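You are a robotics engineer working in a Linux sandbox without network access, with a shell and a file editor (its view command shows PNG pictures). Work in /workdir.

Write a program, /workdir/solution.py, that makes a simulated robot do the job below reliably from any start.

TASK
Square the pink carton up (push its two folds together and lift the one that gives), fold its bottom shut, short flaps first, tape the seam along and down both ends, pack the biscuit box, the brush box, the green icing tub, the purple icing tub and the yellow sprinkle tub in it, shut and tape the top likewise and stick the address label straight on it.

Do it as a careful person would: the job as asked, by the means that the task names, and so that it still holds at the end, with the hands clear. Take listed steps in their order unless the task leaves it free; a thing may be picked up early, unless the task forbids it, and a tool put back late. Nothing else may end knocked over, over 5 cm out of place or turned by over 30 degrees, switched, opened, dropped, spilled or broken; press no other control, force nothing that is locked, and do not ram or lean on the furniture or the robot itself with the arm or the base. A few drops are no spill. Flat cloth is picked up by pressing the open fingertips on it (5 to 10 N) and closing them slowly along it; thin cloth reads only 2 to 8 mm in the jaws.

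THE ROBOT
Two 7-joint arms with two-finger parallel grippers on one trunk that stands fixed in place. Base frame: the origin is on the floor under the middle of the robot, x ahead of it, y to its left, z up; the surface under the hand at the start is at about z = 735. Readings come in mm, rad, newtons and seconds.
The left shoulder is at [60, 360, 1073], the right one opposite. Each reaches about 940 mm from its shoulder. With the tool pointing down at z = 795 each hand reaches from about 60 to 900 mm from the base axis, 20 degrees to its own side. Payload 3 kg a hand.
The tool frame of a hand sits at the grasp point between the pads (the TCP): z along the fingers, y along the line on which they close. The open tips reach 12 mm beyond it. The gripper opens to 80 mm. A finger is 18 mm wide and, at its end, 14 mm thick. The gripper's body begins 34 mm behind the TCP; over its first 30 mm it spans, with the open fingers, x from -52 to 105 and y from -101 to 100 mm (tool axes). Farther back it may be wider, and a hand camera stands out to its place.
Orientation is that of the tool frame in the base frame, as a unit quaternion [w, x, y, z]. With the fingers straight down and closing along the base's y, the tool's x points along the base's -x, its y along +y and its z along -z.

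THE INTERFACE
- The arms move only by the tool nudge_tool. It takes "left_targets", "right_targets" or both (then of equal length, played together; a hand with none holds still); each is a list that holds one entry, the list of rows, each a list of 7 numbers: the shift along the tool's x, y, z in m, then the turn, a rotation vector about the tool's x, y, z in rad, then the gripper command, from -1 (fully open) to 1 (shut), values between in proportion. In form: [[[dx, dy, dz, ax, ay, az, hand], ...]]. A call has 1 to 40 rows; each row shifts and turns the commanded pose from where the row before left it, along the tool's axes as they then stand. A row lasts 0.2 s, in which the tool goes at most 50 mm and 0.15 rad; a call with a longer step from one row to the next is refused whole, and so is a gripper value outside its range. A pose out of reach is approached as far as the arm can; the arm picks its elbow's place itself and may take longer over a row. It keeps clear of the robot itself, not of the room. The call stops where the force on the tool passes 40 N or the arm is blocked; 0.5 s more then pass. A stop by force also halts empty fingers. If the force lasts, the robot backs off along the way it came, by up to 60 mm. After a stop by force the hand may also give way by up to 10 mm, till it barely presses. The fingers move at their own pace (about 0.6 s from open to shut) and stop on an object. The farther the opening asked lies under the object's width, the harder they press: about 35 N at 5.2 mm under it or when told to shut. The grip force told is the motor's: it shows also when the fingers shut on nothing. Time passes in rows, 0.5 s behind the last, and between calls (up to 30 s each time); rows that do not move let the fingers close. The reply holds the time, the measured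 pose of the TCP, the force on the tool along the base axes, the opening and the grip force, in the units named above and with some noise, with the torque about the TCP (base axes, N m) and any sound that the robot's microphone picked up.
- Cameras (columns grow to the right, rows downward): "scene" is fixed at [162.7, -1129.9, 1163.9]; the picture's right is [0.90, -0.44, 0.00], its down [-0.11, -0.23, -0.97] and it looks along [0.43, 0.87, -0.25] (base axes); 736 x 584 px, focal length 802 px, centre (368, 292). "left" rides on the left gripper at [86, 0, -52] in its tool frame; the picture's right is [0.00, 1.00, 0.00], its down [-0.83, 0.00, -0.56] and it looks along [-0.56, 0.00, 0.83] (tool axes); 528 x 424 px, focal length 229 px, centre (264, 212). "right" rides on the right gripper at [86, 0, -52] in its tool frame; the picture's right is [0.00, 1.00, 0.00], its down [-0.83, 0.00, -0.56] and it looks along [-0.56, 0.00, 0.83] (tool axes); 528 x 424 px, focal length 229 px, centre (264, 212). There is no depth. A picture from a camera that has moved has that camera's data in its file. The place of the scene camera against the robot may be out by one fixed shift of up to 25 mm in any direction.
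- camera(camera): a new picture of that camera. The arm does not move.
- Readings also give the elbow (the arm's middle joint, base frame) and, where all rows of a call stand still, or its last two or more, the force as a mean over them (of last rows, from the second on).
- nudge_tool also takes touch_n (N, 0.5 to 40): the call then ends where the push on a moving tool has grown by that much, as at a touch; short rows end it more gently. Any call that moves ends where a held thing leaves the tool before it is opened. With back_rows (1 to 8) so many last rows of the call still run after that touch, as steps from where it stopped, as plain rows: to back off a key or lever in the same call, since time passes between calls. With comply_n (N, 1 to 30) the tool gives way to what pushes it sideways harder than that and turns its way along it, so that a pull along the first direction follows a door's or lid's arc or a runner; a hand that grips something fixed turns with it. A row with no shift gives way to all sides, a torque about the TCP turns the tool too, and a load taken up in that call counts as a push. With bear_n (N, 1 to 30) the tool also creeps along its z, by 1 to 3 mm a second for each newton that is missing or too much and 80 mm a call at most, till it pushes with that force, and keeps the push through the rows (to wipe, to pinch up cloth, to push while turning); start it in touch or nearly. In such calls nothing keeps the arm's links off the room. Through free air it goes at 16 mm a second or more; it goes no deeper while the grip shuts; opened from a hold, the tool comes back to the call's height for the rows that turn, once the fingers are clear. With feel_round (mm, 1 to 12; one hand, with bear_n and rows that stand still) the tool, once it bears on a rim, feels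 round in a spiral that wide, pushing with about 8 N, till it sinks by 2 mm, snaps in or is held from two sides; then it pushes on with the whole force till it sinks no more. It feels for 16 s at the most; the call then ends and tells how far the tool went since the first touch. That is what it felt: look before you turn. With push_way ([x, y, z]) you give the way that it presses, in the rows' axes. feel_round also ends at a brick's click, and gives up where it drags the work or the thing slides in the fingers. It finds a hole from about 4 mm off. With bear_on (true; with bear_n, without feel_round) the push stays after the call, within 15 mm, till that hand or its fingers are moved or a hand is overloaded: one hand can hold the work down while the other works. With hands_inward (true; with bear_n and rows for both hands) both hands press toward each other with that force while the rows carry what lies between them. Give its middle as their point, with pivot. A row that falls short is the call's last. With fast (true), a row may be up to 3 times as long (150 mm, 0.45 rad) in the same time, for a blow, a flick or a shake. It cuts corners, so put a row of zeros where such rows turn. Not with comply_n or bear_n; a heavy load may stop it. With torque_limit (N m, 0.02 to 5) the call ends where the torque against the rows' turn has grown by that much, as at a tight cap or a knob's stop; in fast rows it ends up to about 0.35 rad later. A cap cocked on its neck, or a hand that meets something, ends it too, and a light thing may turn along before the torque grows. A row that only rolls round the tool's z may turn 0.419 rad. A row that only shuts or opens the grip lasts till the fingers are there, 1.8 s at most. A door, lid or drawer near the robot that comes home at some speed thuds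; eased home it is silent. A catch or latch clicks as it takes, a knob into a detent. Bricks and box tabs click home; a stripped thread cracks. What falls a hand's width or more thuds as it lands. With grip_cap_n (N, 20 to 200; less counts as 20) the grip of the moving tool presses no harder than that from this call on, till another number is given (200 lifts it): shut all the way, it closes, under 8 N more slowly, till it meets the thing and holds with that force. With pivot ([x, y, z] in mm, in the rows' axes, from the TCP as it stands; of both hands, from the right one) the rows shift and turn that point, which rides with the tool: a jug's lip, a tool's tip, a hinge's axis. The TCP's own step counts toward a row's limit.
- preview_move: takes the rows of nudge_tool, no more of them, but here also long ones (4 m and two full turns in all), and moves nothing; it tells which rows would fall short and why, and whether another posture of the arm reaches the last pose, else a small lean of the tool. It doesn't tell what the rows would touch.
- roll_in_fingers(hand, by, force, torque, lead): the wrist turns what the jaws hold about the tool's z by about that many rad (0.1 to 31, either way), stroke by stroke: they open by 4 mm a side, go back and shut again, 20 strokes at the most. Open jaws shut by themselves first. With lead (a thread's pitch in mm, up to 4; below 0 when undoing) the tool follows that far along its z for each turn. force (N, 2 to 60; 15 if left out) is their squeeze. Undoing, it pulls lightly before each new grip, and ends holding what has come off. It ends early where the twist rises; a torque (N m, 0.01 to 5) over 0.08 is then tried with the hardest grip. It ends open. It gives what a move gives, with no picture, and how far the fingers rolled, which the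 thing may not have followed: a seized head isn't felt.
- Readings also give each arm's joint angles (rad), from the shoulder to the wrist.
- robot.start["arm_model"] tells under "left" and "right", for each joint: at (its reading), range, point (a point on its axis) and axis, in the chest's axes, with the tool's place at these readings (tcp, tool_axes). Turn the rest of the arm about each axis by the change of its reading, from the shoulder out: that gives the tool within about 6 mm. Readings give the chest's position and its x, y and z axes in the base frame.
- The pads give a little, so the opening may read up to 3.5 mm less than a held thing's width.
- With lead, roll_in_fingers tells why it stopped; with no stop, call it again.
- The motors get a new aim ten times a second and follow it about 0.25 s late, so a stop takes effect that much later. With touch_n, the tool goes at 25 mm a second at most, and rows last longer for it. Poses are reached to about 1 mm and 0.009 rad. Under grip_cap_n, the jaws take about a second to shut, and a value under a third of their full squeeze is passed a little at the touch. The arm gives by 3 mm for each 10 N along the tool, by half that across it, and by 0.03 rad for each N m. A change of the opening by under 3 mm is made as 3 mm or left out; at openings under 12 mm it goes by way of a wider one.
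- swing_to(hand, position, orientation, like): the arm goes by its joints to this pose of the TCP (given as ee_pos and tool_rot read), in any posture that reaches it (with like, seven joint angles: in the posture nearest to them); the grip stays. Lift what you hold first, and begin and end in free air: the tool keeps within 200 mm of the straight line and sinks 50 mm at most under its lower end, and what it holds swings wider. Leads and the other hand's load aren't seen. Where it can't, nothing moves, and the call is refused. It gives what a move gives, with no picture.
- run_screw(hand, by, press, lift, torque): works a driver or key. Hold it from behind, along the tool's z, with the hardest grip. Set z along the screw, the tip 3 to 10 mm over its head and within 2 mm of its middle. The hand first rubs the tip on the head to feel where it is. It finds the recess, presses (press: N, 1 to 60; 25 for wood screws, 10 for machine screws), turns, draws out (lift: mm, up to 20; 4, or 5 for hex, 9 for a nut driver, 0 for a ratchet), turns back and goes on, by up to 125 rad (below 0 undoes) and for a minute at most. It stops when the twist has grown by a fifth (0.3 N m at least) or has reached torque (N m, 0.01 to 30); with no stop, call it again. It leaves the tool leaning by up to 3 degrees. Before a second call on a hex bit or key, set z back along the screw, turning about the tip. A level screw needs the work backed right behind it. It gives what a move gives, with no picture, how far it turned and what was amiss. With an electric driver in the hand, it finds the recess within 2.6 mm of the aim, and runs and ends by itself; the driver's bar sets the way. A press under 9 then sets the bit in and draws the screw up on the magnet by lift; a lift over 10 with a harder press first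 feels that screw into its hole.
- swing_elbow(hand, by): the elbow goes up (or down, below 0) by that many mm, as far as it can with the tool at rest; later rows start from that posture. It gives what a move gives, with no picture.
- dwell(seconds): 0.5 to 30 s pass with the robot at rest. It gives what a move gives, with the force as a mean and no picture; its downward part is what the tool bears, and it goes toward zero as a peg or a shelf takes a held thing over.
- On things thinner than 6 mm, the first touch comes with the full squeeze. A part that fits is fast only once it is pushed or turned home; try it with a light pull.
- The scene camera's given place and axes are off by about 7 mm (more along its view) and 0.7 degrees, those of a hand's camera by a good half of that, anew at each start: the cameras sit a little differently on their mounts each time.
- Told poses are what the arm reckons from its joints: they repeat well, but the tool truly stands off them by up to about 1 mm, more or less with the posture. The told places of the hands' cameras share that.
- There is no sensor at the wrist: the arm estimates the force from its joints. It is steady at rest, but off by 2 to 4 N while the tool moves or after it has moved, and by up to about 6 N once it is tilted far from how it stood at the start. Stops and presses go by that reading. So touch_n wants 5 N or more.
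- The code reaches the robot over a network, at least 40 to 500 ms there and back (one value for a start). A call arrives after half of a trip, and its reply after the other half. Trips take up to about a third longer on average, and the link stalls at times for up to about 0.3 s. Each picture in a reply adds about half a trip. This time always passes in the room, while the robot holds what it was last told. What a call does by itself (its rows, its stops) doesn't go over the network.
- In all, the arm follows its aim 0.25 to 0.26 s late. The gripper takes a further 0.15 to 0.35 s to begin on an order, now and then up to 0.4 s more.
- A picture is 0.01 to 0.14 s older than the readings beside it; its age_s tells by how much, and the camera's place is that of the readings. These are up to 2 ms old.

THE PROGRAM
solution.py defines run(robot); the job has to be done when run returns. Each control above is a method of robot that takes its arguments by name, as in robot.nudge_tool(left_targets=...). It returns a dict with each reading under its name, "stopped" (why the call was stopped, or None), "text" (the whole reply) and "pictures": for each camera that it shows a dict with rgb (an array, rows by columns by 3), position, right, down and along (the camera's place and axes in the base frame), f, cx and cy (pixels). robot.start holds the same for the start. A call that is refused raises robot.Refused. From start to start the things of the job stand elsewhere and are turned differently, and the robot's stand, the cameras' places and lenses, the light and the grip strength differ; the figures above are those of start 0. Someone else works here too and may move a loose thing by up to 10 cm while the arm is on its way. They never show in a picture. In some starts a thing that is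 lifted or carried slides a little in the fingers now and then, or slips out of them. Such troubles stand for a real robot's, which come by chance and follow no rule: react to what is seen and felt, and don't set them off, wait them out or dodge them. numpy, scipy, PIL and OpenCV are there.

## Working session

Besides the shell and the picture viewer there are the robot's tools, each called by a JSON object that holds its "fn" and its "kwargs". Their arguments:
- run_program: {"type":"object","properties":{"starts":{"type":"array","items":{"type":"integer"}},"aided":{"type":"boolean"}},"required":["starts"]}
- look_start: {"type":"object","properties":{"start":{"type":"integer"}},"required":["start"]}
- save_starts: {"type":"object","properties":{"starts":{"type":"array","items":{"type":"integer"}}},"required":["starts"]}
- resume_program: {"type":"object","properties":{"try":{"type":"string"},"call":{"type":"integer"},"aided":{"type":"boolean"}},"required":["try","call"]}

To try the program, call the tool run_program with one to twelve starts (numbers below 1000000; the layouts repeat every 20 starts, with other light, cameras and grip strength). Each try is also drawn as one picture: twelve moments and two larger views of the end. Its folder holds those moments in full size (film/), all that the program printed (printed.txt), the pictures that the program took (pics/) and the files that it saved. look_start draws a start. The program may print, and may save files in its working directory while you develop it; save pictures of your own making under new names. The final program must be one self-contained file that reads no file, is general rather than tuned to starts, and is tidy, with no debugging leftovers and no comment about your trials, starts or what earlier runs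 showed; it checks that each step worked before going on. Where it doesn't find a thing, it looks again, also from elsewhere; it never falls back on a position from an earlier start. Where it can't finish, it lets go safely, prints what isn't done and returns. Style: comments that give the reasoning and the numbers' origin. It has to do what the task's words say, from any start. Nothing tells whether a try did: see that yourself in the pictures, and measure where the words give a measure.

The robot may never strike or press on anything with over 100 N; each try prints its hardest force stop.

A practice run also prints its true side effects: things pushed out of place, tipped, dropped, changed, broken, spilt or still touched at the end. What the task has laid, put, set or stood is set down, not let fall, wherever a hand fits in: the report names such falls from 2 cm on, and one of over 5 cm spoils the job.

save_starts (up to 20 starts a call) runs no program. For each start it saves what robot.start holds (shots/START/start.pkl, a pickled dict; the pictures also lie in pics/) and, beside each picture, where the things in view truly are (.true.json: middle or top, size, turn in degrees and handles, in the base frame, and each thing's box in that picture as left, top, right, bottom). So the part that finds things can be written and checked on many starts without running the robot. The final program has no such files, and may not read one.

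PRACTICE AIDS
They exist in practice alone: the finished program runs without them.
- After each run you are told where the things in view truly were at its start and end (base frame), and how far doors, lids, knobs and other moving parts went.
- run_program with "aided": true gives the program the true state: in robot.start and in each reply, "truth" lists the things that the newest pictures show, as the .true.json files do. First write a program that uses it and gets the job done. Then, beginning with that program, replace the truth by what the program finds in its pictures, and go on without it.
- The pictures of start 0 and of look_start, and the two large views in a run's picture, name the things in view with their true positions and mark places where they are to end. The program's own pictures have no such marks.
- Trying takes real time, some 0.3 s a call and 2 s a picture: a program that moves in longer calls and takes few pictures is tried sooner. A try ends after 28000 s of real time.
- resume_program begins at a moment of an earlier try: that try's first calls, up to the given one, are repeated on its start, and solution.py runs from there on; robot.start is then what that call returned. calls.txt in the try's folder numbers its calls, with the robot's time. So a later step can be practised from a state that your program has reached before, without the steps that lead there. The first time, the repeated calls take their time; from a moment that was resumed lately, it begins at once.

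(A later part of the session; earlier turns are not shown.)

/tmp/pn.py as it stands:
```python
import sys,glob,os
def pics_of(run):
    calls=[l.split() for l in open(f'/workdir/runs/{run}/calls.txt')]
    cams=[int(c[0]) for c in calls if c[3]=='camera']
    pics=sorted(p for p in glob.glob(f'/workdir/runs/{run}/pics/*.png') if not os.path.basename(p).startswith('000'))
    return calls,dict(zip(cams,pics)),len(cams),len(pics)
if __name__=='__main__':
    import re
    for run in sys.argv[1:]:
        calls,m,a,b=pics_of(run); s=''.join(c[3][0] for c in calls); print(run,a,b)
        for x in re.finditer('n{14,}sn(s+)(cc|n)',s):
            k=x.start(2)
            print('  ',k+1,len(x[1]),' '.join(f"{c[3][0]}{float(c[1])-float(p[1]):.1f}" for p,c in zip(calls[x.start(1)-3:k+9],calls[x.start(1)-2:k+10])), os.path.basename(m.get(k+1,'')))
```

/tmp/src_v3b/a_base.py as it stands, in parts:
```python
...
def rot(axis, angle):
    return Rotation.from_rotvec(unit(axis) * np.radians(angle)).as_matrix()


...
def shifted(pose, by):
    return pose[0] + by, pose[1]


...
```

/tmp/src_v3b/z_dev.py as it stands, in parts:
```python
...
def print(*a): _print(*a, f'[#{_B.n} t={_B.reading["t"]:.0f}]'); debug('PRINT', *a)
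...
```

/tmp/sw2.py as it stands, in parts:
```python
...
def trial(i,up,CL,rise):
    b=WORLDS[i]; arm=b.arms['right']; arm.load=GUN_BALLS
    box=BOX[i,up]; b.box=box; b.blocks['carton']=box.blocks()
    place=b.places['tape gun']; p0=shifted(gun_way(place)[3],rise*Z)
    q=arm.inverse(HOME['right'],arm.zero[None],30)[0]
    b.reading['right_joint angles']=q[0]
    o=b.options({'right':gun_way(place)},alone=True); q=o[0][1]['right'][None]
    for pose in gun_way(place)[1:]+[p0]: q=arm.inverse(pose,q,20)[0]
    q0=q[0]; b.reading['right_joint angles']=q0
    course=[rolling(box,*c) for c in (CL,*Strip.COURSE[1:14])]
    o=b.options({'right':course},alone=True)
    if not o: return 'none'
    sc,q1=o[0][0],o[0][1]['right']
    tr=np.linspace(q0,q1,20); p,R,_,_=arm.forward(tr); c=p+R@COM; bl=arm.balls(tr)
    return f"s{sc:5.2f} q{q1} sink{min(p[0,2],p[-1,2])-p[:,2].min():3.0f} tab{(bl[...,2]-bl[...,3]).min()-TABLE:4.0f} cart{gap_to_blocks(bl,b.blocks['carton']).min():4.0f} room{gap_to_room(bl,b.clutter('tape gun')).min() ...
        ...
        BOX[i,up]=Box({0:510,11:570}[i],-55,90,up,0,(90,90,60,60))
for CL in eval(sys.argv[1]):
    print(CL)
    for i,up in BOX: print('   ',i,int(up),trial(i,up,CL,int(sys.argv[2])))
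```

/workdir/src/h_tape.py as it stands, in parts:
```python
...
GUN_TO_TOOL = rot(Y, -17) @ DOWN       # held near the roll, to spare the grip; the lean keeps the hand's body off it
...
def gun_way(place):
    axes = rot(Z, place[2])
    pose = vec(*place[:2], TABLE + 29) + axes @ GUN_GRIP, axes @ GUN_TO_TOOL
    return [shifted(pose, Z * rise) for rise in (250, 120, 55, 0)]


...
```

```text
truly, at the start (base frame, mm): pink carton middle [511.0, -37.0, 737.0], turned -99.0 degrees; biscuit box middle [737.0, 85.0, 752.0], turned -171.0 degrees; pink carton inside top [467.0, -30.0, 813.0], turned -99.0 degrees; brush box middle [689.0, -72.0, 745.0], turned -107.0 degrees; green icing tub middle [684.0, -264.0, 753.0], turned -84.0 degrees; purple icing tub middle [487.0, 361.0, 753.0], turned 73.0 degrees; yellow sprinkle tub middle [449.0, 212.0, 753.0], turned 30.0 degrees; address label middle [636.0, 270.0, 810.0], turned -117.0 degrees; carton leaflet middle [851.0, -211.0, 868.0], turned -92.0 degrees; pink carton back top flap middle [575.0, -199.0, 746.0], turned to 0.0 degrees (shut 90.0, open 0.0); pink carton right top flap middle [566.0, -228.0, 739.0], turned to -0.0 degrees (shut 90.0, open 0.0); label feeder middle [659.0, 258.0, 772.0], turned -117.0 degrees; pink carton front top flap middle [599.0, -51.0, 737.0], turned to 0.0 degrees (shut 90.0, open 0.0); pink carton left top flap middle [600.0, -21.0, 743.0], turned to 0.0 degrees (shut 90.0, open 0.0); pink carton back wall middle [487.0, -185.0, 746.0], turned to 178.0 degrees (shut 90.0, open 0.0); pink carton right wall middle [482.0, -215.0, 739.0], turned to 2.0 degrees (shut 90.0, open 0.0)
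truly, at the end (base frame, mm): pink carton middle [567.0, -26.0, 787.0], turned -90.0 degrees; address label middle [528.0, -22.0, 840.0], turned 179.0 degrees; pink carton right top flap middle [489.0, -96.0, 831.0], turned to 94.3 degrees (shut 90.0, open 0.0); pink carton right wall middle [490.0, -134.0, 787.0], turned to 88.3 degrees (shut 90.0, open 0.0); red tape gun middle [528.0, -384.0, 764.0], turned 3.0 degrees; pink carton left top flap middle [492.0, 41.0, 832.0], turned to 93.2 degrees (shut 90.0, open 0.0); pink carton back top flap middle [452.0, -29.0, 838.0], turned to 90.0 degrees (shut 90.0, open 0.0); pink carton front top flap middle [529.0, -26.0, 838.0], turned to 90.4 degrees (shut 90.0, open 0.0); label feeder middle [659.0, 258.0, 772.0], turned -117.0 degrees; pink carton left wall middle [491.0, 79.0, 787.0], turned to 88.3 degrees (shut 90.0, open 0.0); pink carton back wall middle [414.0, -29.0, 787.0], turned to 91.7 degrees (shut 90.0, open 0.0)
truly, parts that move: pink carton back top flap turns from 90 (shut) to 0 (open) degrees: 0 at the start, -125.1 to 90.5 on the way, 90 at the end; pink carton right top flap turns from 90 (shut) to 0 (open) degrees: -0 at the start, -124.1 to 156.5 on the way, 94.3 at the end; pink carton front top flap turns from 90 (shut) to 0 (open) degrees: 0 at the start, -122.4 to 90.4 on the way, 90.4 at the end; pink carton left top flap turns from 90 (shut) to 0 (open) degrees: 0 at the start, -123.1 to 154.8 on the way, 93.2 at the end; pink carton back wall turns from 90 (shut) to 0 (open) degrees: 178 at the start, 45 to 178 on the way, 91.7 at the end; pink carton right wall turns from 90 (shut) to 0 (open) degrees: 2 at the start, 2 to 135 on the way, 88.3 at the end; pink carton right bottom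 flap turns from 90 (shut) to 0 (open) degrees: -0 at the start, -0 to 153 on the way, 89.7 at the end; pink carton back bottom flap turns from 90 (shut) to 0 (open) degrees: 0 at the start, -99.3 to 90.4 on the way, 90 at the end
label at [ 6.1 37.2 -0.1] [#562 t=1135]
The carton is packed, taped and labelled. [#562 t=1135]

start 448: the program ran to its end; ended at 1036 s after 582 calls; force stops 1, the hardest at 40 N; side effects: none; picture: runs/098_start448/film.png
truly, at the start (base frame, mm): pink carton middle [482.0, 47.0, 737.0], turned -64.0 degrees; biscuit box middle [813.0, 81.0, 752.0], turned 113.0 degrees; pink carton inside top [441.0, 27.0, 813.0], turned -64.0 degrees; brush box middle [711.0, 24.0, 745.0], turned -96.0 degrees; green icing tub middle [657.0, -261.0, 753.0], turned -125.0 degrees; purple icing tub middle [635.0, 215.0, 753.0], turned 71.0 degrees; yellow sprinkle tub middle [439.0, 226.0, 753.0], turned 100.0 degrees; address label middle [726.0, 233.0, 810.0], turned -98.0 degrees; pink carton right wall middle [560.0, -116.0, 739.0], turned to 2.0 degrees (shut 90.0, open 0.0); pink carton back wall middle [547.0, -89.0, 746.0], turned to 178.0 degrees (shut 90.0, open 0.0); pink carton right top flap middle [636.0, -79.0, 739.0], turned to -0.0 degrees (shut 90.0, open 0.0); pink carton right bottom flap middle [483.0, -152.0, 739.0], turned to -0.0 degrees (shut 90.0, open 0.0); pink carton back top flap middle [627.0, -50.0, 746.0], turned to 0.0 degrees (shut 90.0, open 0.0); pink carton back bottom flap middle [466.0, -127.0, 746.0], turned to 0.0 degrees (shut 90.0, open 0.0); red tape gun middle [562.0, -398.0, 764.0], turned 9.0 degrees; carton leaflet middle [882.0, -215.0, 868.0], turned -94.0 degrees
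truly, at the end (base frame, mm): pink carton middle [593.0, -29.0, 787.0], turned -94.0 degrees; address label middle [550.0, -20.0, 840.0], turned 177.0 degrees; pink carton right top flap middle [510.0, -95.0, 831.0], turned to 94.3 degrees (shut 90.0, open 0.0); pink carton right wall middle [509.0, -134.0, 787.0], turned to 87.9 degrees (shut 90.0, open 0.0); red tape gun middle [568.0, -398.0, 764.0], turned 9.0 degrees; pink carton left top flap middle [522.0, 42.0, 832.0], turned to 92.9 degrees (shut 90.0, open 0.0); pink carton back top flap middle [477.0, -27.0, 838.0], turned to 90.1 degrees (shut 90.0, open 0.0); pink carton front top flap middle [555.0, -27.0, 838.0], turned to 90.4 degrees (shut 90.0, open 0.0); pink carton left wall middle [523.0, 80.0, 787.0], turned to 87.9 degrees (shut 90.0, open 0.0); pink carton back wall middle [439.0, -25.0, 787.0], turned to 92.1 degrees (shut 90.0, open 0.0)
truly, parts that move: pink carton right wall turns from 90 (shut) to 0 (open) degrees: 2 at the start, 2 to 135 on the way, 87.9 at the end; pink carton back wall turns from 90 (shut) to 0 (open) degrees: 178 at the start, 45 to 178 on the way, 92.1 at the end; pink carton right top flap turns from 90 (shut) to 0 (open) degrees: -0 at the start, -123.4 to 156.9 on the way, 94.3 at the end; pink carton right bottom flap turns from 90 (shut) to 0 (open) degrees: -0 at the start, -0.1 to 151.2 on the way, 89.7 at the end; pink carton back top flap turns from 90 (shut) to 0 (open) degrees: 0 at the start, -123.2 to 90.5 on the way, 90.1 at the end; pink carton back bottom flap turns from 90 (shut) to 0 (open) degrees: 0 at the start, -99.6 to 90.3 on the way, 90 at the end; pink carton left top flap turns from 90 (shut) to 0 (open) degrees: 0 at the start, -124.4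 to 154.6 on the way, 92.9 at the end; pink carton left wall turns from 90 (shut) to 0 (open) degrees: 2 at the start, 2 to 135 on the way, 87.9 at the end
While squaring the carton up: stopped in row 9 (left hand): the force on the tool passed its limit at 40 N (the readings are from after the stop); the commanded pose is now the measured one. [#27 t=40]
label at [12.5 32.1  1. ] [#582 t=1035]
The carton is packed, taped and labelled. [#582 t=1035]

start 449: the program ran to its end; ended at 1158 s after 596 calls; force stops 0; side effects: none; picture: runs/098_start449/film.png
truly, at the start (base frame, mm): pink carton middle [492.0, -10.0, 737.0], turned -101.0 degrees; biscuit box middle [481.0, 167.0, 752.0], turned 172.0 degrees; pink carton inside top [448.0, -1.0, 813.0], turned -101.0 degrees; brush box middle [648.0, -118.0, 745.0], turned -92.0 degrees; green icing tub middle [659.0, -236.0, 753.0], turned -72.0 degrees; purple icing tub middle [345.0, 348.0, 753.0], turned 124.0 degrees; yellow sprinkle tub middle [465.0, 302.0, 753.0], turned -63.0 degrees; address label middle [590.0, 283.0, 810.0], turned -53.0 degrees; pink carton back top flap middle [550.0, -174.0, 746.0], turned to 0.0 degrees (shut 90.0, open 0.0); pink carton front top flap middle [579.0, -27.0, 737.0], turned to 0.0 degrees (shut 90.0, open 0.0); pink carton left top flap middle [581.0, 4.0, 743.0], turned to 0.0 degrees (shut 90.0, open 0.0); pink carton right top flap middle [541.0, -203.0, 739.0], turned to -0.0 degrees (shut 90.0, open 0.0); pink carton back wall middle [463.0, -157.0, 746.0], turned to 178.0 degrees (shut 90.0, open 0.0); pink carton left wall middle [497.0, 20.0, 743.0], turned to 2.0 degrees (shut 90.0, open 0.0); pink carton right wall middle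 [457.0, -187.0, 739.0], turned to 2.0 degrees (shut 90.0, open 0.0); carton leaflet middle [839.0, -273.0, 868.0], turned -100.0 degrees
truly, at the end (base frame, mm): pink carton middle [512.0, -46.0, 787.0], turned -94.0 degrees; address label middle [471.0, -38.0, 840.0], turned 176.0 degrees; pink carton right top flap middle [429.0, -113.0, 831.0], turned to 94.2 degrees (shut 90.0, open 0.0); pink carton right wall middle [428.0, -151.0, 787.0], turned to 87.6 degrees (shut 90.0, open 0.0); label feeder middle [611.0, 299.0, 772.0], turned -53.0 degrees; red tape gun middle [487.0, -407.0, 764.0], turned 9.0 degrees; pink carton front top flap middle [474.0, -44.0, 838.0], turned to 90.4 degrees (shut 90.0, open 0.0); pink carton back top flap middle [396.0, -45.0, 838.0], turned to 90.1 degrees (shut 90.0, open 0.0); pink carton left top flap middle [441.0, 24.0, 831.0], turned to 94.5 degrees (shut 90.0, open 0.0); pink carton left wall middle [442.0, 62.0, 787.0], turned to 87.6 degrees (shut 90.0, open 0.0)
truly, parts that move: pink carton back top flap turns from 90 (shut) to 0 (open) degrees: 0 at the start, -124.4 to 90.5 on the way, 90.1 at the end; pink carton front top flap turns from 90 (shut) to 0 (open) degrees: 0 at the start, -123.7 to 90.4 on the way, 90.4 at the end; pink carton left top flap turns from 90 (shut) to 0 (open) degrees: 0 at the start, -124.9 to 156.8 on the way, 94.5 at the end; pink carton right top flap turns from 90 (shut) to 0 (open) degrees: -0 at the start, -125.4 to 156.3 on the way, 94.2 at the end; pink carton back wall turns from 90 (shut) to 0 (open) degrees: 178 at the start, 45 to 178 on the way, 92.4 at the end; pink carton left wall turns from 90 (shut) to 0 (open) degrees: 2 at the start, 2 to 135 on the way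, 87.6 at the end; pink carton right wall turns from 90 (shut) to 0 (open) degrees: 2 at the start, 2 to 135 on the way, 87.6 at the end; pink carton right bottom flap turns from 90 (shut) to 0 (open) degrees: -0 at the start, -0 to 153.5 on the way, 89.7 at the end
label at [ 5.9 32.7 -0.2] [#594 t=1157]
The carton is packed, taped and labelled. [#594 t=1157]

start 450: the program ran to its end; ended at 995 s after 561 calls; force stops 0; side effects: yellow sprinkle tub was let fall 2 cm into its place; picture: runs/098_start450/film.png
truly, at the start (base frame, mm): pink carton middle [496.0, 6.0, 737.0], turned -77.0 degrees; biscuit box middle [721.0, 78.0, 752.0], turned 157.0 degrees; pink carton inside top [452.0, -4.0, 813.0], turned -77.0 degrees; brush box middle [739.0, -79.0, 745.0], turned -86.0 degrees; green icing tub middle [715.0, -246.0, 753.0], turned -58.0 degrees; purple icing tub middle [461.0, 201.0, 753.0], turned -175.0 degrees; yellow sprinkle tub middle [556.0, 318.0, 753.0], turned 103.0 degrees; address label middle [662.0, 272.0, 810.0], turned -82.0 degrees; pink carton back wall middle [530.0, -140.0, 746.0], turned to 178.0 degrees (shut 90.0, open 0.0); pink carton back top flap middle [617.0, -119.0, 746.0], turned to 0.0 degrees (shut 90.0, open 0.0); pink carton right wall middle [537.0, -169.0, 739.0], turned to 2.0 degrees (shut 90.0, open 0.0); label feeder middle [688.0, 276.0, 772.0], turned -82.0 degrees; pink carton back bottom flap middle [444.0, -160.0, 746.0], turned to 0.0 degrees (shut 90.0, open 0.0); pink carton right top flap middle [620.0, -149.0, 739.0], turned to -0.0 degrees (shut 90.0, open 0.0); pink carton right bottom flap middle [455.0, -188.0, 739.0], turned to -0.0 degrees (shut 90.0, open 0.0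); pink carton left wall middle [489.0, 36.0, 743.0], turned to 2.0 degrees (shut 90.0, open 0.0)
truly, at the end (base frame, mm): pink carton middle [589.0, -30.0, 787.0], turned -92.0 degrees; address label middle [544.0, -30.0, 840.0], turned 178.0 degrees; pink carton right top flap middle [509.0, -98.0, 832.0], turned to 93.2 degrees (shut 90.0, open 0.0); pink carton right wall middle [509.0, -136.0, 787.0], turned to 88.6 degrees (shut 90.0, open 0.0); pink carton left top flap middle [515.0, 39.0, 833.0], turned to 92.3 degrees (shut 90.0, open 0.0); pink carton back top flap middle [474.0, -30.0, 838.0], turned to 90.1 degrees (shut 90.0, open 0.0); red tape gun middle [593.0, -374.0, 764.0], turned 3.0 degrees; pink carton front top flap middle [551.0, -29.0, 838.0], turned to 90.4 degrees (shut 90.0, open 0.0); pink carton left wall middle [516.0, 77.0, 787.0], turned to 88.6 degrees (shut 90.0, open 0.0); label feeder middle [688.0, 276.0, 772.0], turned -82.0 degrees; pink carton back wall middle [435.0, -29.0, 787.0], turned to 91.4 degrees (shut 90.0, open 0.0)
truly, parts that move: pink carton back wall turns from 90 (shut) to 0 (open) degrees: 178 at the start, 45 to 178 on the way, 91.4 at the end; pink carton back top flap turns from 90 (shut) to 0 (open) degrees: 0 at the start, -126 to 90.5 on the way, 90.1 at the end; pink carton right wall turns from 90 (shut) to 0 (open) degrees: 2 at the start, 2 to 135 on the way, 88.6 at the end; pink carton back bottom flap turns from 90 (shut) to 0 (open) degrees: 0 at the start, -98.9 to 90.4 on the way, 90 at the end; pink carton right top flap turns from 90 (shut) to 0 (open) degrees: -0 at the start, -123.3 to 155.1 on the way, 93.2 at the end; pink carton right bottom flap turns from 90 (shut) to 0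 (open) degrees: -0 at the start, -0 to 151 on the way, 89.7 at the end; pink carton left wall turns from 90 (shut) to 0 (open) degrees: 2 at the start, 2 to 135 on the way, 88.6 at the end; pink carton front top flap turns from 90 (shut) to 0 (open) degrees: 0 at the start, -119.2 to 90.4 on the way, 90.4 at the end
label at [-0.1 29.2 -0. ] [#561 t=994]
The carton is packed, taped and labelled. [#561 t=994]

start 8: the program ran to its end; ended at 1296 s after 585 calls; force stops 1, the hardest at 40 N; side effects: none; picture: runs/098_start8/film.png
truly, at the start (base frame, mm): pink carton middle [482.0, 47.0, 737.0], turned -64.0 degrees; biscuit box middle [813.0, 81.0, 752.0], turned 113.0 degrees; pink carton inside top [441.0, 27.0, 813.0], turned -64.0 degrees; brush box middle [711.0, 24.0, 745.0], turned -96.0 degrees; green icing tub middle [657.0, -261.0, 753.0], turned -125.0 degrees; purple icing tub middle [635.0, 215.0, 753.0], turned 71.0 degrees; yellow sprinkle tub middle [439.0, 226.0, 753.0], turned 100.0 degrees; address label middle [726.0, 233.0, 810.0], turned -98.0 degrees; pink carton right wall middle [560.0, -116.0, 739.0], turned to 2.0 degrees (shut 90.0, open 0.0); pink carton right top flap middle [636.0, -79.0, 739.0], turned to -0.0 degrees (shut 90.0, open 0.0); pink carton back wall middle [547.0, -89.0, 746.0], turned to 178.0 degrees (shut 90.0, open 0.0); red tape gun middle [562.0, -398.0, 764.0], turned 9.0 degrees; carton leaflet middle [882.0, -215.0, 868.0], turned -94.0 degrees; pink carton left top flap middle [545.0, 110.0, 743.0], turned to 0.0 degrees (shut 90.0, open 0.0); pink carton back top flap middle [627.0, -50.0, 746.0], turned to 0.0 degrees (shut 90.0, open 0.0); pink carton right bottom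 flap middle [483.0, -152.0, 739.0], turned to -0.0 degrees (shut 90.0, open 0.0)
truly, at the end (base frame, mm): pink carton middle [592.0, -33.0, 787.0], turned -94.0 degrees; address label middle [550.0, -25.0, 840.0], turned 175.0 degrees; pink carton right top flap middle [509.0, -98.0, 832.0], turned to 93.8 degrees (shut 90.0, open 0.0); pink carton right wall middle [508.0, -136.0, 787.0], turned to 88.2 degrees (shut 90.0, open 0.0); red tape gun middle [567.0, -397.0, 764.0], turned 7.0 degrees; pink carton back top flap middle [476.0, -29.0, 838.0], turned to 90.1 degrees (shut 90.0, open 0.0); pink carton left top flap middle [521.0, 39.0, 831.0], turned to 94.7 degrees (shut 90.0, open 0.0); pink carton front top flap middle [554.0, -30.0, 838.0], turned to 90.4 degrees (shut 90.0, open 0.0); pink carton left wall middle [522.0, 77.0, 787.0], turned to 88.2 degrees (shut 90.0, open 0.0); pink carton back wall middle [438.0, -27.0, 787.0], turned to 91.8 degrees (shut 90.0, open 0.0)
truly, parts that move: pink carton right wall turns from 90 (shut) to 0 (open) degrees: 2 at the start, 2 to 135 on the way, 88.2 at the end; pink carton right top flap turns from 90 (shut) to 0 (open) degrees: -0 at the start, -124.4 to 155.7 on the way, 93.8 at the end; pink carton back wall turns from 90 (shut) to 0 (open) degrees: 178 at the start, 45 to 178 on the way, 91.8 at the end; pink carton left top flap turns from 90 (shut) to 0 (open) degrees: 0 at the start, -124.6 to 157.2 on the way, 94.7 at the end; pink carton back top flap turns from 90 (shut) to 0 (open) degrees: 0 at the start, -123.8 to 90.5 on the way, 90.1 at the end; pink carton right bottom flap turns from 90 (shut) to 0 (open) degrees: -0 at the start, -0.1 to 150.3 on the way, 89.7 at the end; pink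 carton back bottom flap turns from 90 (shut) to 0 (open) degrees: 0 at the start, -100.1 to 90.3 on the way, 90 at the end; pink carton left wall turns from 90 (shut) to 0 (open) degrees: 2 at the start, 2 to 135 on the way, 88.2 at the end
While squaring the carton up: stopped in row 8 (left hand): the force on the tool passed its limit at 40 N (the readings are from after the stop); the commanded pose is now the measured one. [#27 t=51]
label at [ 4.8 33.5 -0.3] [#585 t=1294]
The carton is packed, taped and labelled. [#585 t=1294]

start 440: the program ran to its end; ended at 992 s after 545 calls; force stops 0; side effects: none; picture: runs/098_start440/film.png
truly, at the start (base frame, mm): pink carton middle [586.0, -56.0, 737.0], turned -108.0 degrees; biscuit box middle [786.0, 44.0, 752.0], turned -62.0 degrees; pink carton inside top [544.0, -42.0, 813.0], turned -108.0 degrees; brush box middle [792.0, -124.0, 745.0], turned -71.0 degrees; green icing tub middle [753.0, -253.0, 753.0], turned -94.0 degrees; purple icing tub middle [564.0, 355.0, 753.0], turned -59.0 degrees; yellow sprinkle tub middle [658.0, 207.0, 753.0], turned 126.0 degrees; address label middle [811.0, 202.0, 810.0], turned -84.0 degrees; red tape gun middle [636.0, -384.0, 764.0], turned 3.0 degrees; pink carton back top flap middle [625.0, -226.0, 746.0], turned to 0.0 degrees (shut 90.0, open 0.0); pink carton right top flap middle [612.0, -253.0, 739.0], turned to -0.0 degrees (shut 90.0, open 0.0); pink carton back wall middle [540.0, -199.0, 746.0], turned to 178.0 degrees (shut 90.0, open 0.0); pink carton right wall middle [531.0, -227.0, 739.0], turned to 2.0 degrees (shut 90.0, open 0.0); pink carton right bottom flap middle [450.0, -201.0, 739.0], turned to -0.0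 degrees (shut 90.0, open 0.0); pink carton back bottom flap middle [456.0, -171.0, 746.0], turned to 0.0 degrees (shut 90.0, open 0.0); label feeder middle [837.0, 205.0, 772.0], turned -84.0 degrees
truly, at the end (base frame, mm): pink carton middle [591.0, -27.0, 787.0], turned -92.0 degrees; address label middle [552.0, -15.0, 840.0], turned 178.0 degrees; pink carton right top flap middle [511.0, -95.0, 831.0], turned to 94.3 degrees (shut 90.0, open 0.0); pink carton right wall middle [511.0, -133.0, 787.0], turned to 88.4 degrees (shut 90.0, open 0.0); pink carton left top flap middle [517.0, 43.0, 831.0], turned to 94.4 degrees (shut 90.0, open 0.0); pink carton back top flap middle [476.0, -27.0, 838.0], turned to 90.0 degrees (shut 90.0, open 0.0); pink carton front top flap middle [553.0, -25.0, 838.0], turned to 90.4 degrees (shut 90.0, open 0.0); pink carton left wall middle [517.0, 81.0, 787.0], turned to 88.4 degrees (shut 90.0, open 0.0); red tape gun middle [634.0, -389.0, 764.0], turned 3.0 degrees; pink carton back wall middle [437.0, -26.0, 787.0], turned to 91.6 degrees (shut 90.0, open 0.0)
truly, parts that move: pink carton back top flap turns from 90 (shut) to 0 (open) degrees: 0 at the start, -126.6 to 90.5 on the way, 90 at the end; pink carton right top flap turns from 90 (shut) to 0 (open) degrees: -0 at the start, -125.7 to 156.6 on the way, 94.3 at the end; pink carton back wall turns from 90 (shut) to 0 (open) degrees: 178 at the start, 45 to 178 on the way, 91.6 at the end; pink carton right wall turns from 90 (shut) to 0 (open) degrees: 2 at the start, 2 to 135 on the way, 88.4 at the end; pink carton right bottom flap turns from 90 (shut) to 0 (open) degrees: -0 at the start, -0 to 154.2 on the way, 89.7 at the end; pink carton back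 bottom flap turns from 90 (shut) to 0 (open) degrees: 0 at the start, -100.3 to 90.4 on the way, 90 at the end; pink carton front top flap turns from 90 (shut) to 0 (open) degrees: 0 at the start, -122.7 to 90.5 on the way, 90.4 at the end; pink carton left bottom flap turns from 90 (shut) to 0 (open) degrees: 0 at the start, 0 to 152.7 on the way, 89.7 at the end
label at [10.7 34.2 -0.4] [#545 t=991]
The carton is packed, taped and labelled. [#545 t=991]
```

```bash
cd /workdir; grep -B8 -A6 -m1 "PRINT.*tape gun has slipped" runs/098_start442/log.txt | cut -c1-170; echo; grep -B6 -A3 -m1 "PRINT.*tape gun has slipped" runs/098_start443/log.txt | cut -c1-170; echo; grep -B14 -A8 -m1 "PRINT" runs/098_start448/log.txt | cut -c1-190; grep -c slide_by runs/098_start*/log.txt; cat src/e_stand.py | sed -n 1,85p
```

```text
#176 339s cut<down_left_wall R[ 487  170 1021] F[ 2  1 -4] w22.0
   >> heard: snap
#177 342s down_left_wall<lay R[ 486  219 1015] F[ 3 -4 -5] w22.0
#178 344s down_left_wall<lay L[ 598  -50 1030] F[-1  0 -2] w79.7
   ready score 0.1
#179 348s travel<ready L[ 580  421 1200] F[ 1  0 -2] w79.7
#180 356s down_left_wall<lay R[ 602 -277 1211] F[ 3 -1 -4] w22.0
   >> the tape gun has slipped out of the hand
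PRINT While taping the bottom: the tape gun has slipped out of the hand.
#181 360s travel<ready L[ 479  300 1140] F[1 1 0] w79.7
   >> heard: thud, thud
#182 363s travel<ready R[ 480 -300 1140] F[ 4 -1  0] w0.0
   #185 carton [501. -45.  93.  -2.  92.  92.  90.  90.] 0.90/437
   #185 find green icing tub [ 725. -145.   -1.] 0.90/110
   #185 find purple icing tub None 0.33/25 0.33/25 0.00/0 0.66/25 0.66/25

#498 859s hold_flaps<lay L[518  20 856] F[ 0 -1 12] w79.1
#499 862s hold_flaps<lay L[519  33 853] F[-1 -1 12] w79.8
   #501 carton [517. -56.  87.   2.  92.  92.  90.  90.] 0.83/175
#502 864s jaws<hold_flaps L[519  33 853] F[ 0  0 11] w56.0
   >> the tape gun has slipped out of the hand
#503 868s lift<withdraw L[519  33 928] F[0 0 0] w56.0
PRINT While taping the top: the tape gun has slipped out of the hand.
#504 869s lift<withdraw L[519  33 942] F[-3  0  1] w56.0
#505 874s travel<ready L[ 480  300 1140] F[-3 -2  1] w56.0
#506 878s travel<ready R[ 480 -300 1140] F[ 1 -1 -2] w0.0

   #13 find tape gun [ 470. -428.    9.] 0.55/288 0.31/97 0.11/16 0.12/18 0.55/290 0.31/96
   #13 find label [726. 232.  -8.] 0.92/187
===== squaring the carton up 13 15.2 cpu 5
#14 20s jaws<open_tube L[ 603  173 1010] F[0 1 0] w50.1
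#15 21s jaws<open_tube R[ 604 -207 1010] F[ 0 -1 -1] w80.0
#16 25s travel<ready L[427 159 920] F[ 1 -2  1] w50.1
#17 27s travel<ready R[ 578 -156  930] F[ 1 -1  0] w80.0
   #20 carton [435. 141. -64.   2.] 0.91/497
#21 29s open_tube<square_up L[426 159 799] F[ 0 -1  1] w50.1 R[ 578 -156  810] F[ 1 -1 -2] w80.0
   #24 carton [435. 141. -64.   2.] 0.75/325 0.75/325 0.75/325 0.75/325
#25 33s open_tube<square_up L[426 160 749] F[ 1 -1  2] w50.1 R[ 577 -156  759] F[ 2 -1 -1] w80.0
#26 38s open_tube<square_up L[430 150 748] F[-4  6  2] w50.1 R[ 563 -125  837] F[ 5 -9  3] w80.0
#27 40s open_tube<square_up L[445 118 747] F[0 1 0] w49.9 R[ 566 -132  870] F[ 1 -4 -1] w80.0
   >> stopped in row 9 (left hand): the force on the tool passed its limit at 40 N (the readings are from after the stop); the commanded pose is now the measured one
PRINT While squaring the carton up: stopped in row 9 (left hand): the force on the tool passed its limit at 40 N (the readings are from after the stop); the commanded pose is now the measure
#28 42s lift<withdraw R[ 565 -131  944] F[ 1 -1 -2] w80.0
#29 45s lift<withdraw L[445 118 943] F[ 0 -1  0] w50.1
#30 47s travel<ready L[ 480  300 1140] F[ 1 -1  1] w50.1
#31 49s travel<ready R[ 480 -300 1140] F[1 1 0] w80.0
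   #34 carton [453. 100. -64.  10.] 0.36/150 0.16/74 0.51/309 0.94/476
   #34 find green icing tub [ 656. -266.    0.] 0.47/51 0.49/54 0.49/54
   #34 find purple icing tub [636. 214.   0.] 0.91/103
   #34 find yellow sprinkle tub [439. 226.  -1.] 0.99/71
runs/098_start440/log.txt:0
runs/098_start441/log.txt:5
runs/098_start442/log.txt:0
runs/098_start443/log.txt:0
runs/098_start444/log.txt:0
runs/098_start445/log.txt:0
runs/098_start446/log.txt:0
runs/098_start447/log.txt:0
runs/098_start448/log.txt:0
runs/098_start449/log.txt:0
runs/098_start450/log.txt:0
runs/098_start8/log.txt:0


# ---------------------------------------------------------------- squaring the carton up

BENT = 134                       # the wall creases spring back by some 44 degrees, so they go that far past square
BEGUN = 7                        # so many poses raise the flat carton to 33 degrees, where it shows whether it gives


def square_ways(tube):
    """Both hands' poses that open the lying tube and bend it past square, by stages.

    The left fingers stop the left fold. The pad of the right hand's outer finger sits in the right fold and
    leads it on its arc. From square on, its press holds the tube on the table, and the left hand makes way.
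    """
    u, start = tube.u, tube.theta
    hand = rot(tube.v, 4) @ frame(-Z, -tube.v)             # 4 degrees keep the inner finger just off the top wall

    def place(theta, along, up):
        # Once it has begun to open, the tube slides right, so that it stays within the room that it took when flat.
        return tube.fold + (along + np.clip(190 * (cosd(max(start, 33)) - cosd(theta)), 0, 80 * cosd(start))) * u + up * Z

    def stop(theta, gap):
        # From 57 degrees on the wall meets the back of the hand, 39 mm ahead of the fingers and 64 mm above the fold.
        along = min(-CARD * sind(theta), (64 * cosd(theta) - CARD) / sind(theta) - 39)
        return tip_pose(place(theta, along - gap, 2.7), leaning(-u, 3), -1)

    def lead(theta, gap, press):
        # The fingertip rides on the 3 mm edge of the upper layer. To catch that it begins lower, and lower
        # still where the fold's height rests on a fitted angle: one degree of that makes 2.6 mm.
        dip = np.interp(theta - start, (8, 18), (1 if start == FLAT else 3.6 * cosd(start), 0))
        up = CARD + 0.5 + WIDTH * sind(theta) + np.interp(theta, (20, 45), (1.5, 0)) - dip - press
        return place(theta, LENGTH + WIDTH * cosd(theta) + gap, up) - hand @ vec(0, -40, TIP), hand

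    def squeezed(theta):
        # The arms give about 1 mm for each newton of squeeze between them, and 1 mm for 3 N of press.
        overlap = np.interp(theta, (6, 25, 45), (9, 7, 4))
        return stop(theta, -overlap), lead(theta, -overlap, np.interp(theta, (45, 85), (0, 5)))

    rising = np.r_[start + np.arange(0, 6, 2), np.linspace(start + 8, 93, 12)] if start < 80 else [start, max(start, 93)]
    over = np.linspace(rising[-1], BENT, 7)
    held, aside = lead(rising[-1], -2, 5), shifted(stop(87, 60), 200 * Z)
    stages = {'down': [[shifted(pose, rise * Z) for pose in (stop(start, 10), lead(start, 9, 0))] for rise in (170, 50, 0)],
              'raise': [squeezed(a) for a in rising],
              'leave': [(shifted(stop(rising[-1], 12), 60 * Z), held), (aside, held)],
              'bend': [(aside, lead(a, -1, np.interp(a, (100, BENT), (5, 1.5)))) for a in over],
              'ease': [(aside, lead(a, 0, 1.5)) for a in (*over[-2:0:-1], 91)],
              'away': [(aside, lead(91, 0, -8)), (aside, lead(91, 10, -90))]}
    return {name: paired(moments) for name, moments in stages.items()}


def outline(corners):
    """Small balls along the sides of a polygon."""
    return np.array([[*(p + (q - p) * k), 3] for p, q in zip(corners, np.roll(corners, 1, 0)) for k in np.arange(0, 1, 0.05)])


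def room_for(b, flat):
    """The least gap that the squaring hands, and the flat carton itself, leave to the things about."""
    stages = square_ways(flat)
    hands = np.vstack([hand_balls([stages['down'][hand][-1], *stages['raise'][hand][::3]], opening)
                       for hand, opening in zip(HANDS, (50, 80))])
    card = outline([flat.fold + 10 * Z + i * flat.u + j * flat.v for i, j in ((0, 126), (0, -126), (360, -126), (360, 126))])
    return min(gap_to_blocks(hands, b.clutter()), gap_to_blocks(card, b.clutter()) + 8)


def make_room(b, flat):
    """Slides the flat carton a little under two fingertips where the hands would not fit beside its folds; tells if it did."""
    def moved(dx, dy, turn):
        x, y, _ = flat.fold + 180 * flat.u + vec(dx, dy, 0) - 180 * rot(Z, turn) @ flat.u
        return Tube(x, y, flat.yaw + turn, flat.theta)

    if flat.theta > 8 or room_for(b, flat) > 6:
        return False
    moves = [vec(dx, dy, turn) for dx in (0, -20, -35, -50) for dy in range(-45, 46, 15) for turn in (0, -6, 6, -12, 12)]
    goal = moved(*max(moves, key=lambda m: min(room_for(b, moved(*m)), 12) - np.linalg.norm(m * vec(1, 1, 2)) / 15))
    if room_for(b, goal) < room_for(b, flat) + 3:
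        return False
    start, end = ((tube.fold + 180 * tube.u + (6 + TIP) * Z, frame(-Z, -tube.v)) for tube in (flat, goal))
    hand = 'left' if start[0][1] > 0 else 'right'
    b.ready({hand: [shifted(start, 200 * Z), start, end]}, 80)
    b.drag(hand, start, end)
    b.tube = goal
    b.home()
    see_carton(b)
    return True
```

```bash
cd /workdir; grep -A1 "down_left_wall<lay R" runs/098_start441/log.txt | tail -4 | cut -c1-150; sed -n 200,222p runs/098_start442/calls.txt | tr '\n' ';'; echo; grep -n -A3 "nudge_tool" runs/098_start442/calls.txt | awk '$2>354 && $2<366' | head; python3 /tmp/pn.py 098_start441 098_start442 098_start444 091_start420 096_start424 | cut -c1-200; grep "find tape gun" runs/098_start442/log.txt | head -3; ls runs/098_start442/film; grep -n "def survey" -A45 src/d_eyes.py
```

```text
#526 985s down_left_wall<lay L[553 -36 956] F[0 0 0] w79.8
--
#528 996s down_left_wall<lay R[ 542 -262 1132] F[-2  2 -4] w22.0
#529 1002s travel<ready R[ 496 -295  915] F[-1  0 -5] w22.0
200 399.2 s swing_to;201 399.3 s camera;202 399.5 s camera;203 407.4 s swing_to;204 409.2 s swing_to;205 409.4 s camera;206 409.6 s camera;207 409.7 s camera;208 412.4 s nudge_tool;209 416.4 s swing_to;210 420.5 s swing_to;211 420.7 s camera;212 420.9 s camera;213 421.1 s camera;214 423.5 s nudge_tool;215 425.5 s nudge_tool;216 434.1 s nudge_tool;217 435.0 s nudge_tool;218 437.2 s nudge_tool;219 439.9 s nudge_tool;220 440.1 s camera;221 440.3 s camera;222 440.5 s camera;
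180:180 355.6 s nudge_tool
181-181 358.0 s swing_to
182-182 359.7 s swing_to
183-183 362.9 s swing_to
098_start441 176 176
   193 1 s3.8 n7.7 s6.3 c0.3 c0.2 n2.6 n3.2 n2.0 n3.1 n1.5 s1.8 s1.9 c0.1 224_scene.png
   530 1 s3.8 n7.6 s5.7 c0.2 c0.3 n2.3 n3.1 n2.1 n3.1 n1.5 s1.8 s1.9 c0.2 566_scene.png
098_start442 230 230
   184 3 s3.6 n7.7 s2.4 s1.7 s3.2 c0.2 c0.2 c0.2 s4.7 s2.3 c0.1 c0.2 s6.7 s3.3 c0.1 212_scene.png
098_start444 171 171
   182 1 s3.6 n7.6 s5.4 c0.1 c0.1 n2.3 n3.0 n2.0 n3.0 n1.4 s1.7 s1.7 c0.1 210_scene.png
   508 1 s3.6 n7.6 s5.1 c0.1 c0.1 n2.3 n3.0 n2.0 n3.0 n1.3 s1.7 s1.7 c0.2 541_scene.png
091_start420 201 201
   200 8 s3.6 n7.4 s1.5 s1.3 s1.2 s1.3 s1.2 s1.2 s1.3 s1.2 c0.2 c0.3 n3.2 n3.1 n2.0 n3.1 n1.4 s1.8 s1.8 c0.2 232_scene.png
   582 3 s3.7 n7.2 s3.4 s1.7 s3.1 c0.1 c0.3 c0.2 s4.1 s2.4 c0.3 c0.2 s6.5 s3.2 c0.2 619_scene.png
096_start424 228 228
   178 1 s4.0 n7.5 s5.2 c0.4 c0.6 n3.7 n3.2 n2.3 n3.2 n1.7 s2.0 s2.1 c0.4 207_scene.png
   508 3 s3.9 n7.5 s4.1 s1.9 s2.6 c0.3 c0.6 c0.6 s4.5 s2.5 c0.4 c0.5 s7.0 s3.5 c0.3 542_scene.png
   #13 find tape gun [ 464. -322.   10.] 0.83/487
   #100 find tape gun [ 464. -321.   10.] 0.83/127
   #102 find tape gun [ 466. -321.   10.] 0.79/122
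00_0s.png
01_68s.png
02_161s.png
03_273s.png
04_440s.png
05_510s.png
06_668s.png
07_740s.png
08_836s.png
09_934s.png
10_1045s.png
11_1154s.png
176:def survey(b):
177-    """Finds the carton and all that stands about it, from as many places as that takes."""
178-    b.home()
179-    views = look(b)
180-    missing = ['carton', *(name for name in (*GOODS, 'tape gun', 'label') if name not in b.packed)]
181-    if find_carton(b, views):
182-        missing.remove('carton')
183-    for k, ways in enumerate([*viewpoints(b), None]):
184-        if b.lessons or k >= 2:
185-            if 'carton' in missing and find_carton(b, views):
186-                missing.remove('carton')
187-            if not b.lessons and 'carton' not in missing:
188-                learn_mounts(b, views)
189-            missing = [name for name in missing if name == 'carton' or not find(b, name, views)]
190-        if not missing or not ways:
191-            break
192-        b.ready(ways)
193-        views += look(b, *HANDS)
194-    # A thing that is only hidden now is looked at anyway before it is taken.
195-    if unseen := [name for name in missing if name not in b.places]:
196-        raise Trouble('not found: ' + ', '.join(unseen))
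```

View /workdir/runs/098_start442/film.png

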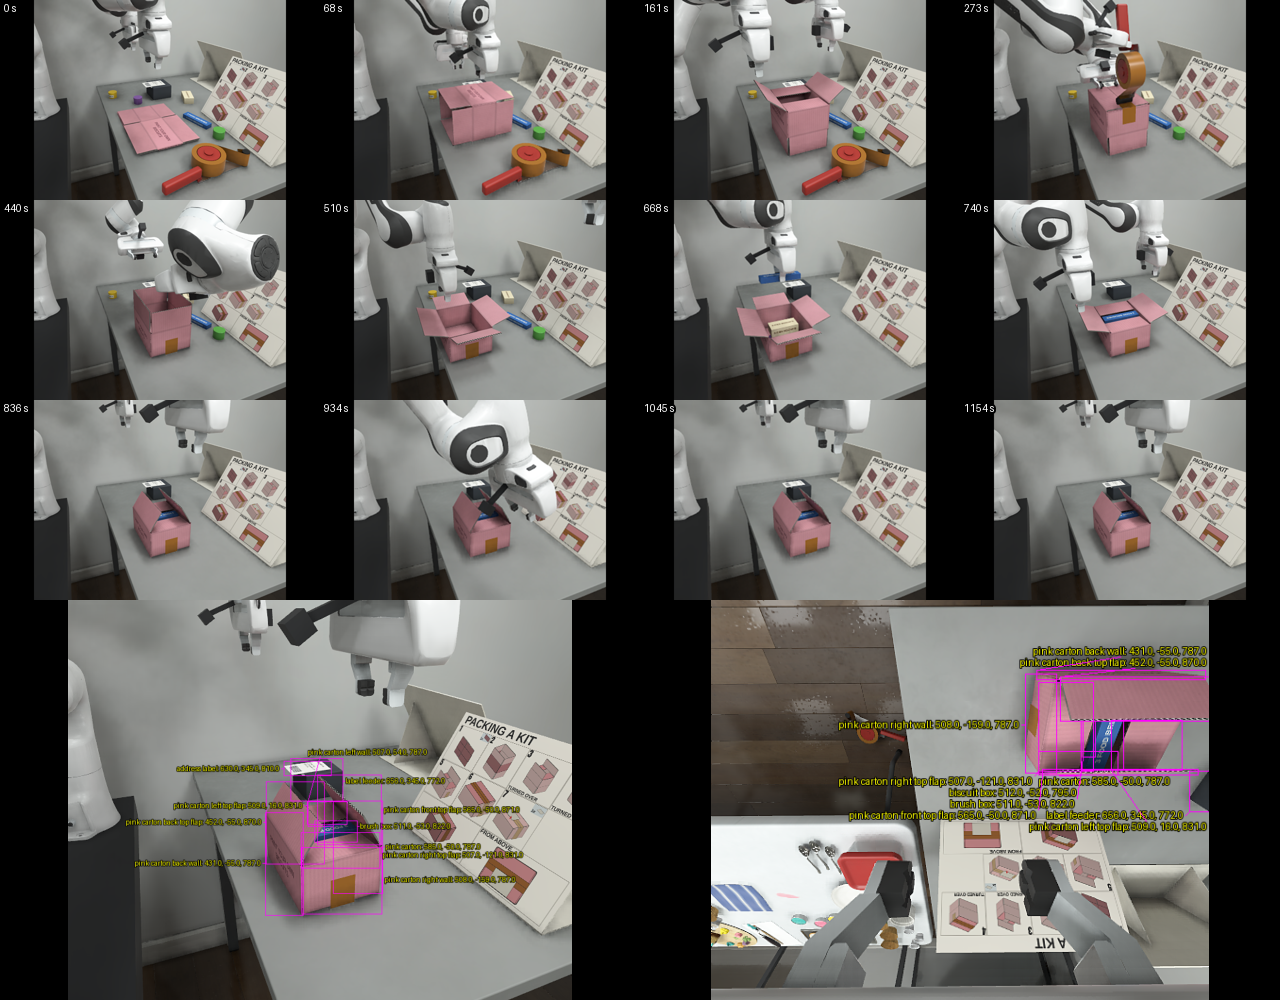

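```bash
cd /workdir; python3 - <<'E'
s=open('/tmp/sw2.py').read()
s=s.replace("p0=shifted(gun_way(place)[3],rise*Z)","p0=box.top+rise[0]*box.s+rise[1]*Z+rise[2]*box.f,rot(Z,rise[3])@GUN_TO_TOOL")
s=s.replace("""    for pose in gun_way(place)[1:]+[p0]: q""","""    for pose in gun_way(place)[1:]+[p0,p0]: q""")
s=s.replace("""edge{c[:,0].min()-b.edge:4.0f}\"""","""edge{c[:,0].min()-b.edge:4.0f} y{c[[0,5,10,14,19],1].round()} q0{q0}\"""")
s=s.replace("for CL in eval(sys.argv[1]):\n    print(CL)","for CL,R0 in eval(sys.argv[1]):\n    print(CL,R0)").replace("int(sys.argv[2])","R0")
open('/tmp/sw4.py','w').write(s)
E
OMP_NUM_THREADS=1 timeout 500 python3 /tmp/sw4.py "[((-235,112,10,0,100),r) for r in ((-150,130,70,0),(-150,170,70,0),(-110,170,70,0),(-180,130,70,0),(-150,150,70,-25))]" | cut -c1-190
```

```text
(-235, 112, 10, 0, 100) (-150, 130, 70, 0)
    0 0 s 0.33 q[-0.2 -0.3  0.3  2.2 -2.4  0.1 -0.8] sink  0 tab 251 cart  59 room 155 xmax 800 H 414 edge 197 y[-195. -185. -184. -218. -311.] q0[ 0.7 -0.1 -0.4  2.3 -0.2  0.6  0.5]
    0 1 s 0.27 q[ 0.4 -0.3 -0.3  2.4 -2.5  0.3 -0.8] sink  0 tab 179 cart  52 room 183 xmax 785 H 330 edge 192 y[-195. -166. -177. -223. -311.] q0[ 0.9  0.  -0.6  2.4 -0.2  0.4  0.4]
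    11 0 s 0.35 q[ 0.6 -0.2 -0.5  2.1 -2.3  0.2 -1.1] sink  0 tab 252 cart  59 room 182 xmax 854 H 403 edge 186 y[-195. -188. -195. -231. -311.] q0[ 0.7  0.1 -0.5  2.2 -0.1  0.6  0.3]
    11 1 s 0.22 q[ 0.7 -0.1 -0.6  2.2 -2.6  0.3 -0.7] sink  0 tab 179 cart  59 room 166 xmax 847 H 330 edge 184 y[-195. -172. -181. -224. -311.] q0[ 0.8  0.2 -0.6  2.2  0.   0.5  0.3]
(-235, 112, 10, 0, 100) (-150, 170, 70, 0)
    0 0 s 0.33 q[-0.2 -0.3  0.3  2.2 -2.4  0.1 -0.8] sink  0 tab 275 cart  92 room 155 xmax 802 H 440 edge 197 y[-195. -195. -194. -223. -311.] q0[ 0.6 -0.2 -0.3  2.3 -0.2  0.7  0.4]
    0 1 s 0.27 q[ 0.4 -0.3 -0.3  2.4 -2.5  0.3 -0.8] sink  0 tab 198 cart  70 room 193 xmax 787 H 330 edge 196 y[-195. -178. -188. -230. -311.] q0[ 0.8 -0.1 -0.5  2.4 -0.2  0.5  0.5]
    11 0 s 0.35 q[ 0.7 -0.2 -0.6  2.1 -2.3  0.2 -1.1] sink  0 tab 275 cart  91 room 187 xmax 856 H 415 edge 186 y[-195. -198. -206. -238. -311.] q0[ 0.6  0.  -0.4  2.1 -0.1  0.7  0.3]
    11 1 s 0.20 q[ 0.2 -0.1 -0.1  2.2 -2.6  0.3 -0.7] sink  0 tab 199 cart  74 room 176 xmax 849 H 330 edge 186 y[-195. -183. -190. -228. -311.] q0[ 0.8  0.1 -0.5  2.2 -0.   0.6  0.3]
(-235, 112, 10, 0, 100) (-110, 170, 70, 0)
    0 0 s 0.33 q[-0.2 -0.3  0.3  2.2 -2.4  0.1 -0.8] sink  0 tab 275 cart  92 room 155 xmax 805 H 445 edge 197 y[-155. -164. -173. -211. -311.] q0[ 0.8 -0.1 -0.4  2.2 -0.2  0.7  0.5]
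    0 1 s 0.27 q[ 0.4 -0.3 -0.3  2.4 -2.5  0.3 -0.8] sink  0 tab 198 cart  69 room 183 xmax 789 H 330 edge 197 y[-155. -149. -169. -218. -311.] q0[ 1.  -0.  -0.6  2.3 -0.2  0.6  0.5]
    11 0 s 0.35 q[ 0.6 -0.2 -0.5  2.1 -2.3  0.2 -1.1] sink  0 tab 275 cart  90 room 178 xmax 858 H 418 edge 186 y[-155. -168. -186. -226. -311.] q0[ 0.8  0.1 -0.4  2.1 -0.1  0.8  0.4]
    11 1 s 0.22 q[ 0.7 -0.1 -0.6  2.2 -2.6  0.3 -0.8] sink  0 tab 200 cart  75 room 166 xmax 850 H 330 edge 186 y[-155. -154. -173. -220. -311.] q0[ 0.9  0.2 -0.5  2.1 -0.   0.6  0.4]
(-235, 112, 10, 0, 100) (-180, 130, 70, 0)
    0 0 s 0.33 q[-0.2 -0.3  0.3  2.2 -2.4  0.1 -0.8] sink  0 tab 251 cart  66 room 155 xmax 799 H 411 edge 197 y[-225. -208. -200. -227. -311.] q0[ 0.6 -0.1 -0.3  2.4 -0.2  0.6  0.4]
    0 1 s 0.27 q[ 0.4 -0.3 -0.3  2.4 -2.5  0.3 -0.8] sink  0 tab 179 cart  53 room 188 xmax 785 H 330 edge 190 y[-225. -188. -191. -232. -311.] q0[ 0.8  0.  -0.5  2.4 -0.2  0.4  0.4]
    11 0 s 0.34 q[ 0.5 -0.1 -0.4  2.1 -2.3  0.2 -1.1] sink  0 tab 252 cart  66 room 185 xmax 854 H 403 edge 186 y[-225. -211. -210. -239. -311.] q0[ 0.6  0.  -0.4  2.2 -0.1  0.6  0.3]
    11 1 s 0.22 q[ 0.6 -0.1 -0.5  2.2 -2.6  0.3 -0.7] sink  0 tab 179 cart  59 room 173 xmax 847 H 330 edge 184 y[-225. -193. -194. -232. -311.] q0[ 0.7  0.2 -0.5  2.2  0.   0.5  0.2]
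(-235, 112, 10, 0, 100) (-150, 150, 70, -25)
    0 0 s 0.33 q[-0.2 -0.3  0.3  2.2 -2.4  0.1 -0.8] sink  0 tab 272 cart  86 room 155 xmax 818 H 454 edge 197 y[-228. -211. -193. -217. -311.] q0[ 1.1 -0.1 -0.8  2.3 -0.4  0.8  1.1]
    0 1 s 0.27 q[ 0.4 -0.3 -0.3  2.4 -2.5  0.3 -0.8] sink  0 tab 196 cart  66 room 180 xmax 799 H 330 edge 197 y[-228. -195. -185. -221. -311.] q0[ 1.6  0.  -1.2  2.3 -0.3  0.6  1. ]
    11 0 s 0.35 q[ 0.6 -0.2 -0.5  2.1 -2.3  0.2 -1.1] sink  0 tab 272 cart  86 room 172 xmax 872 H 409 edge 186 y[-228. -214. -204. -231. -311.] q0[ 1.1  0.1 -0.8  2.1 -0.2  0.8  0.9]
    11 1 s 0.22 q[ 0.6 -0.1 -0.5  2.2 -2.6  0.3 -0.7] sink  0 tab 196 cart  69 room 140 xmax 861 H 330 edge 186 y[-228. -203. -192. -224. -311.] q0[ 1.2  0.3 -0.9  2.2  0.   0.6  0.7]
```

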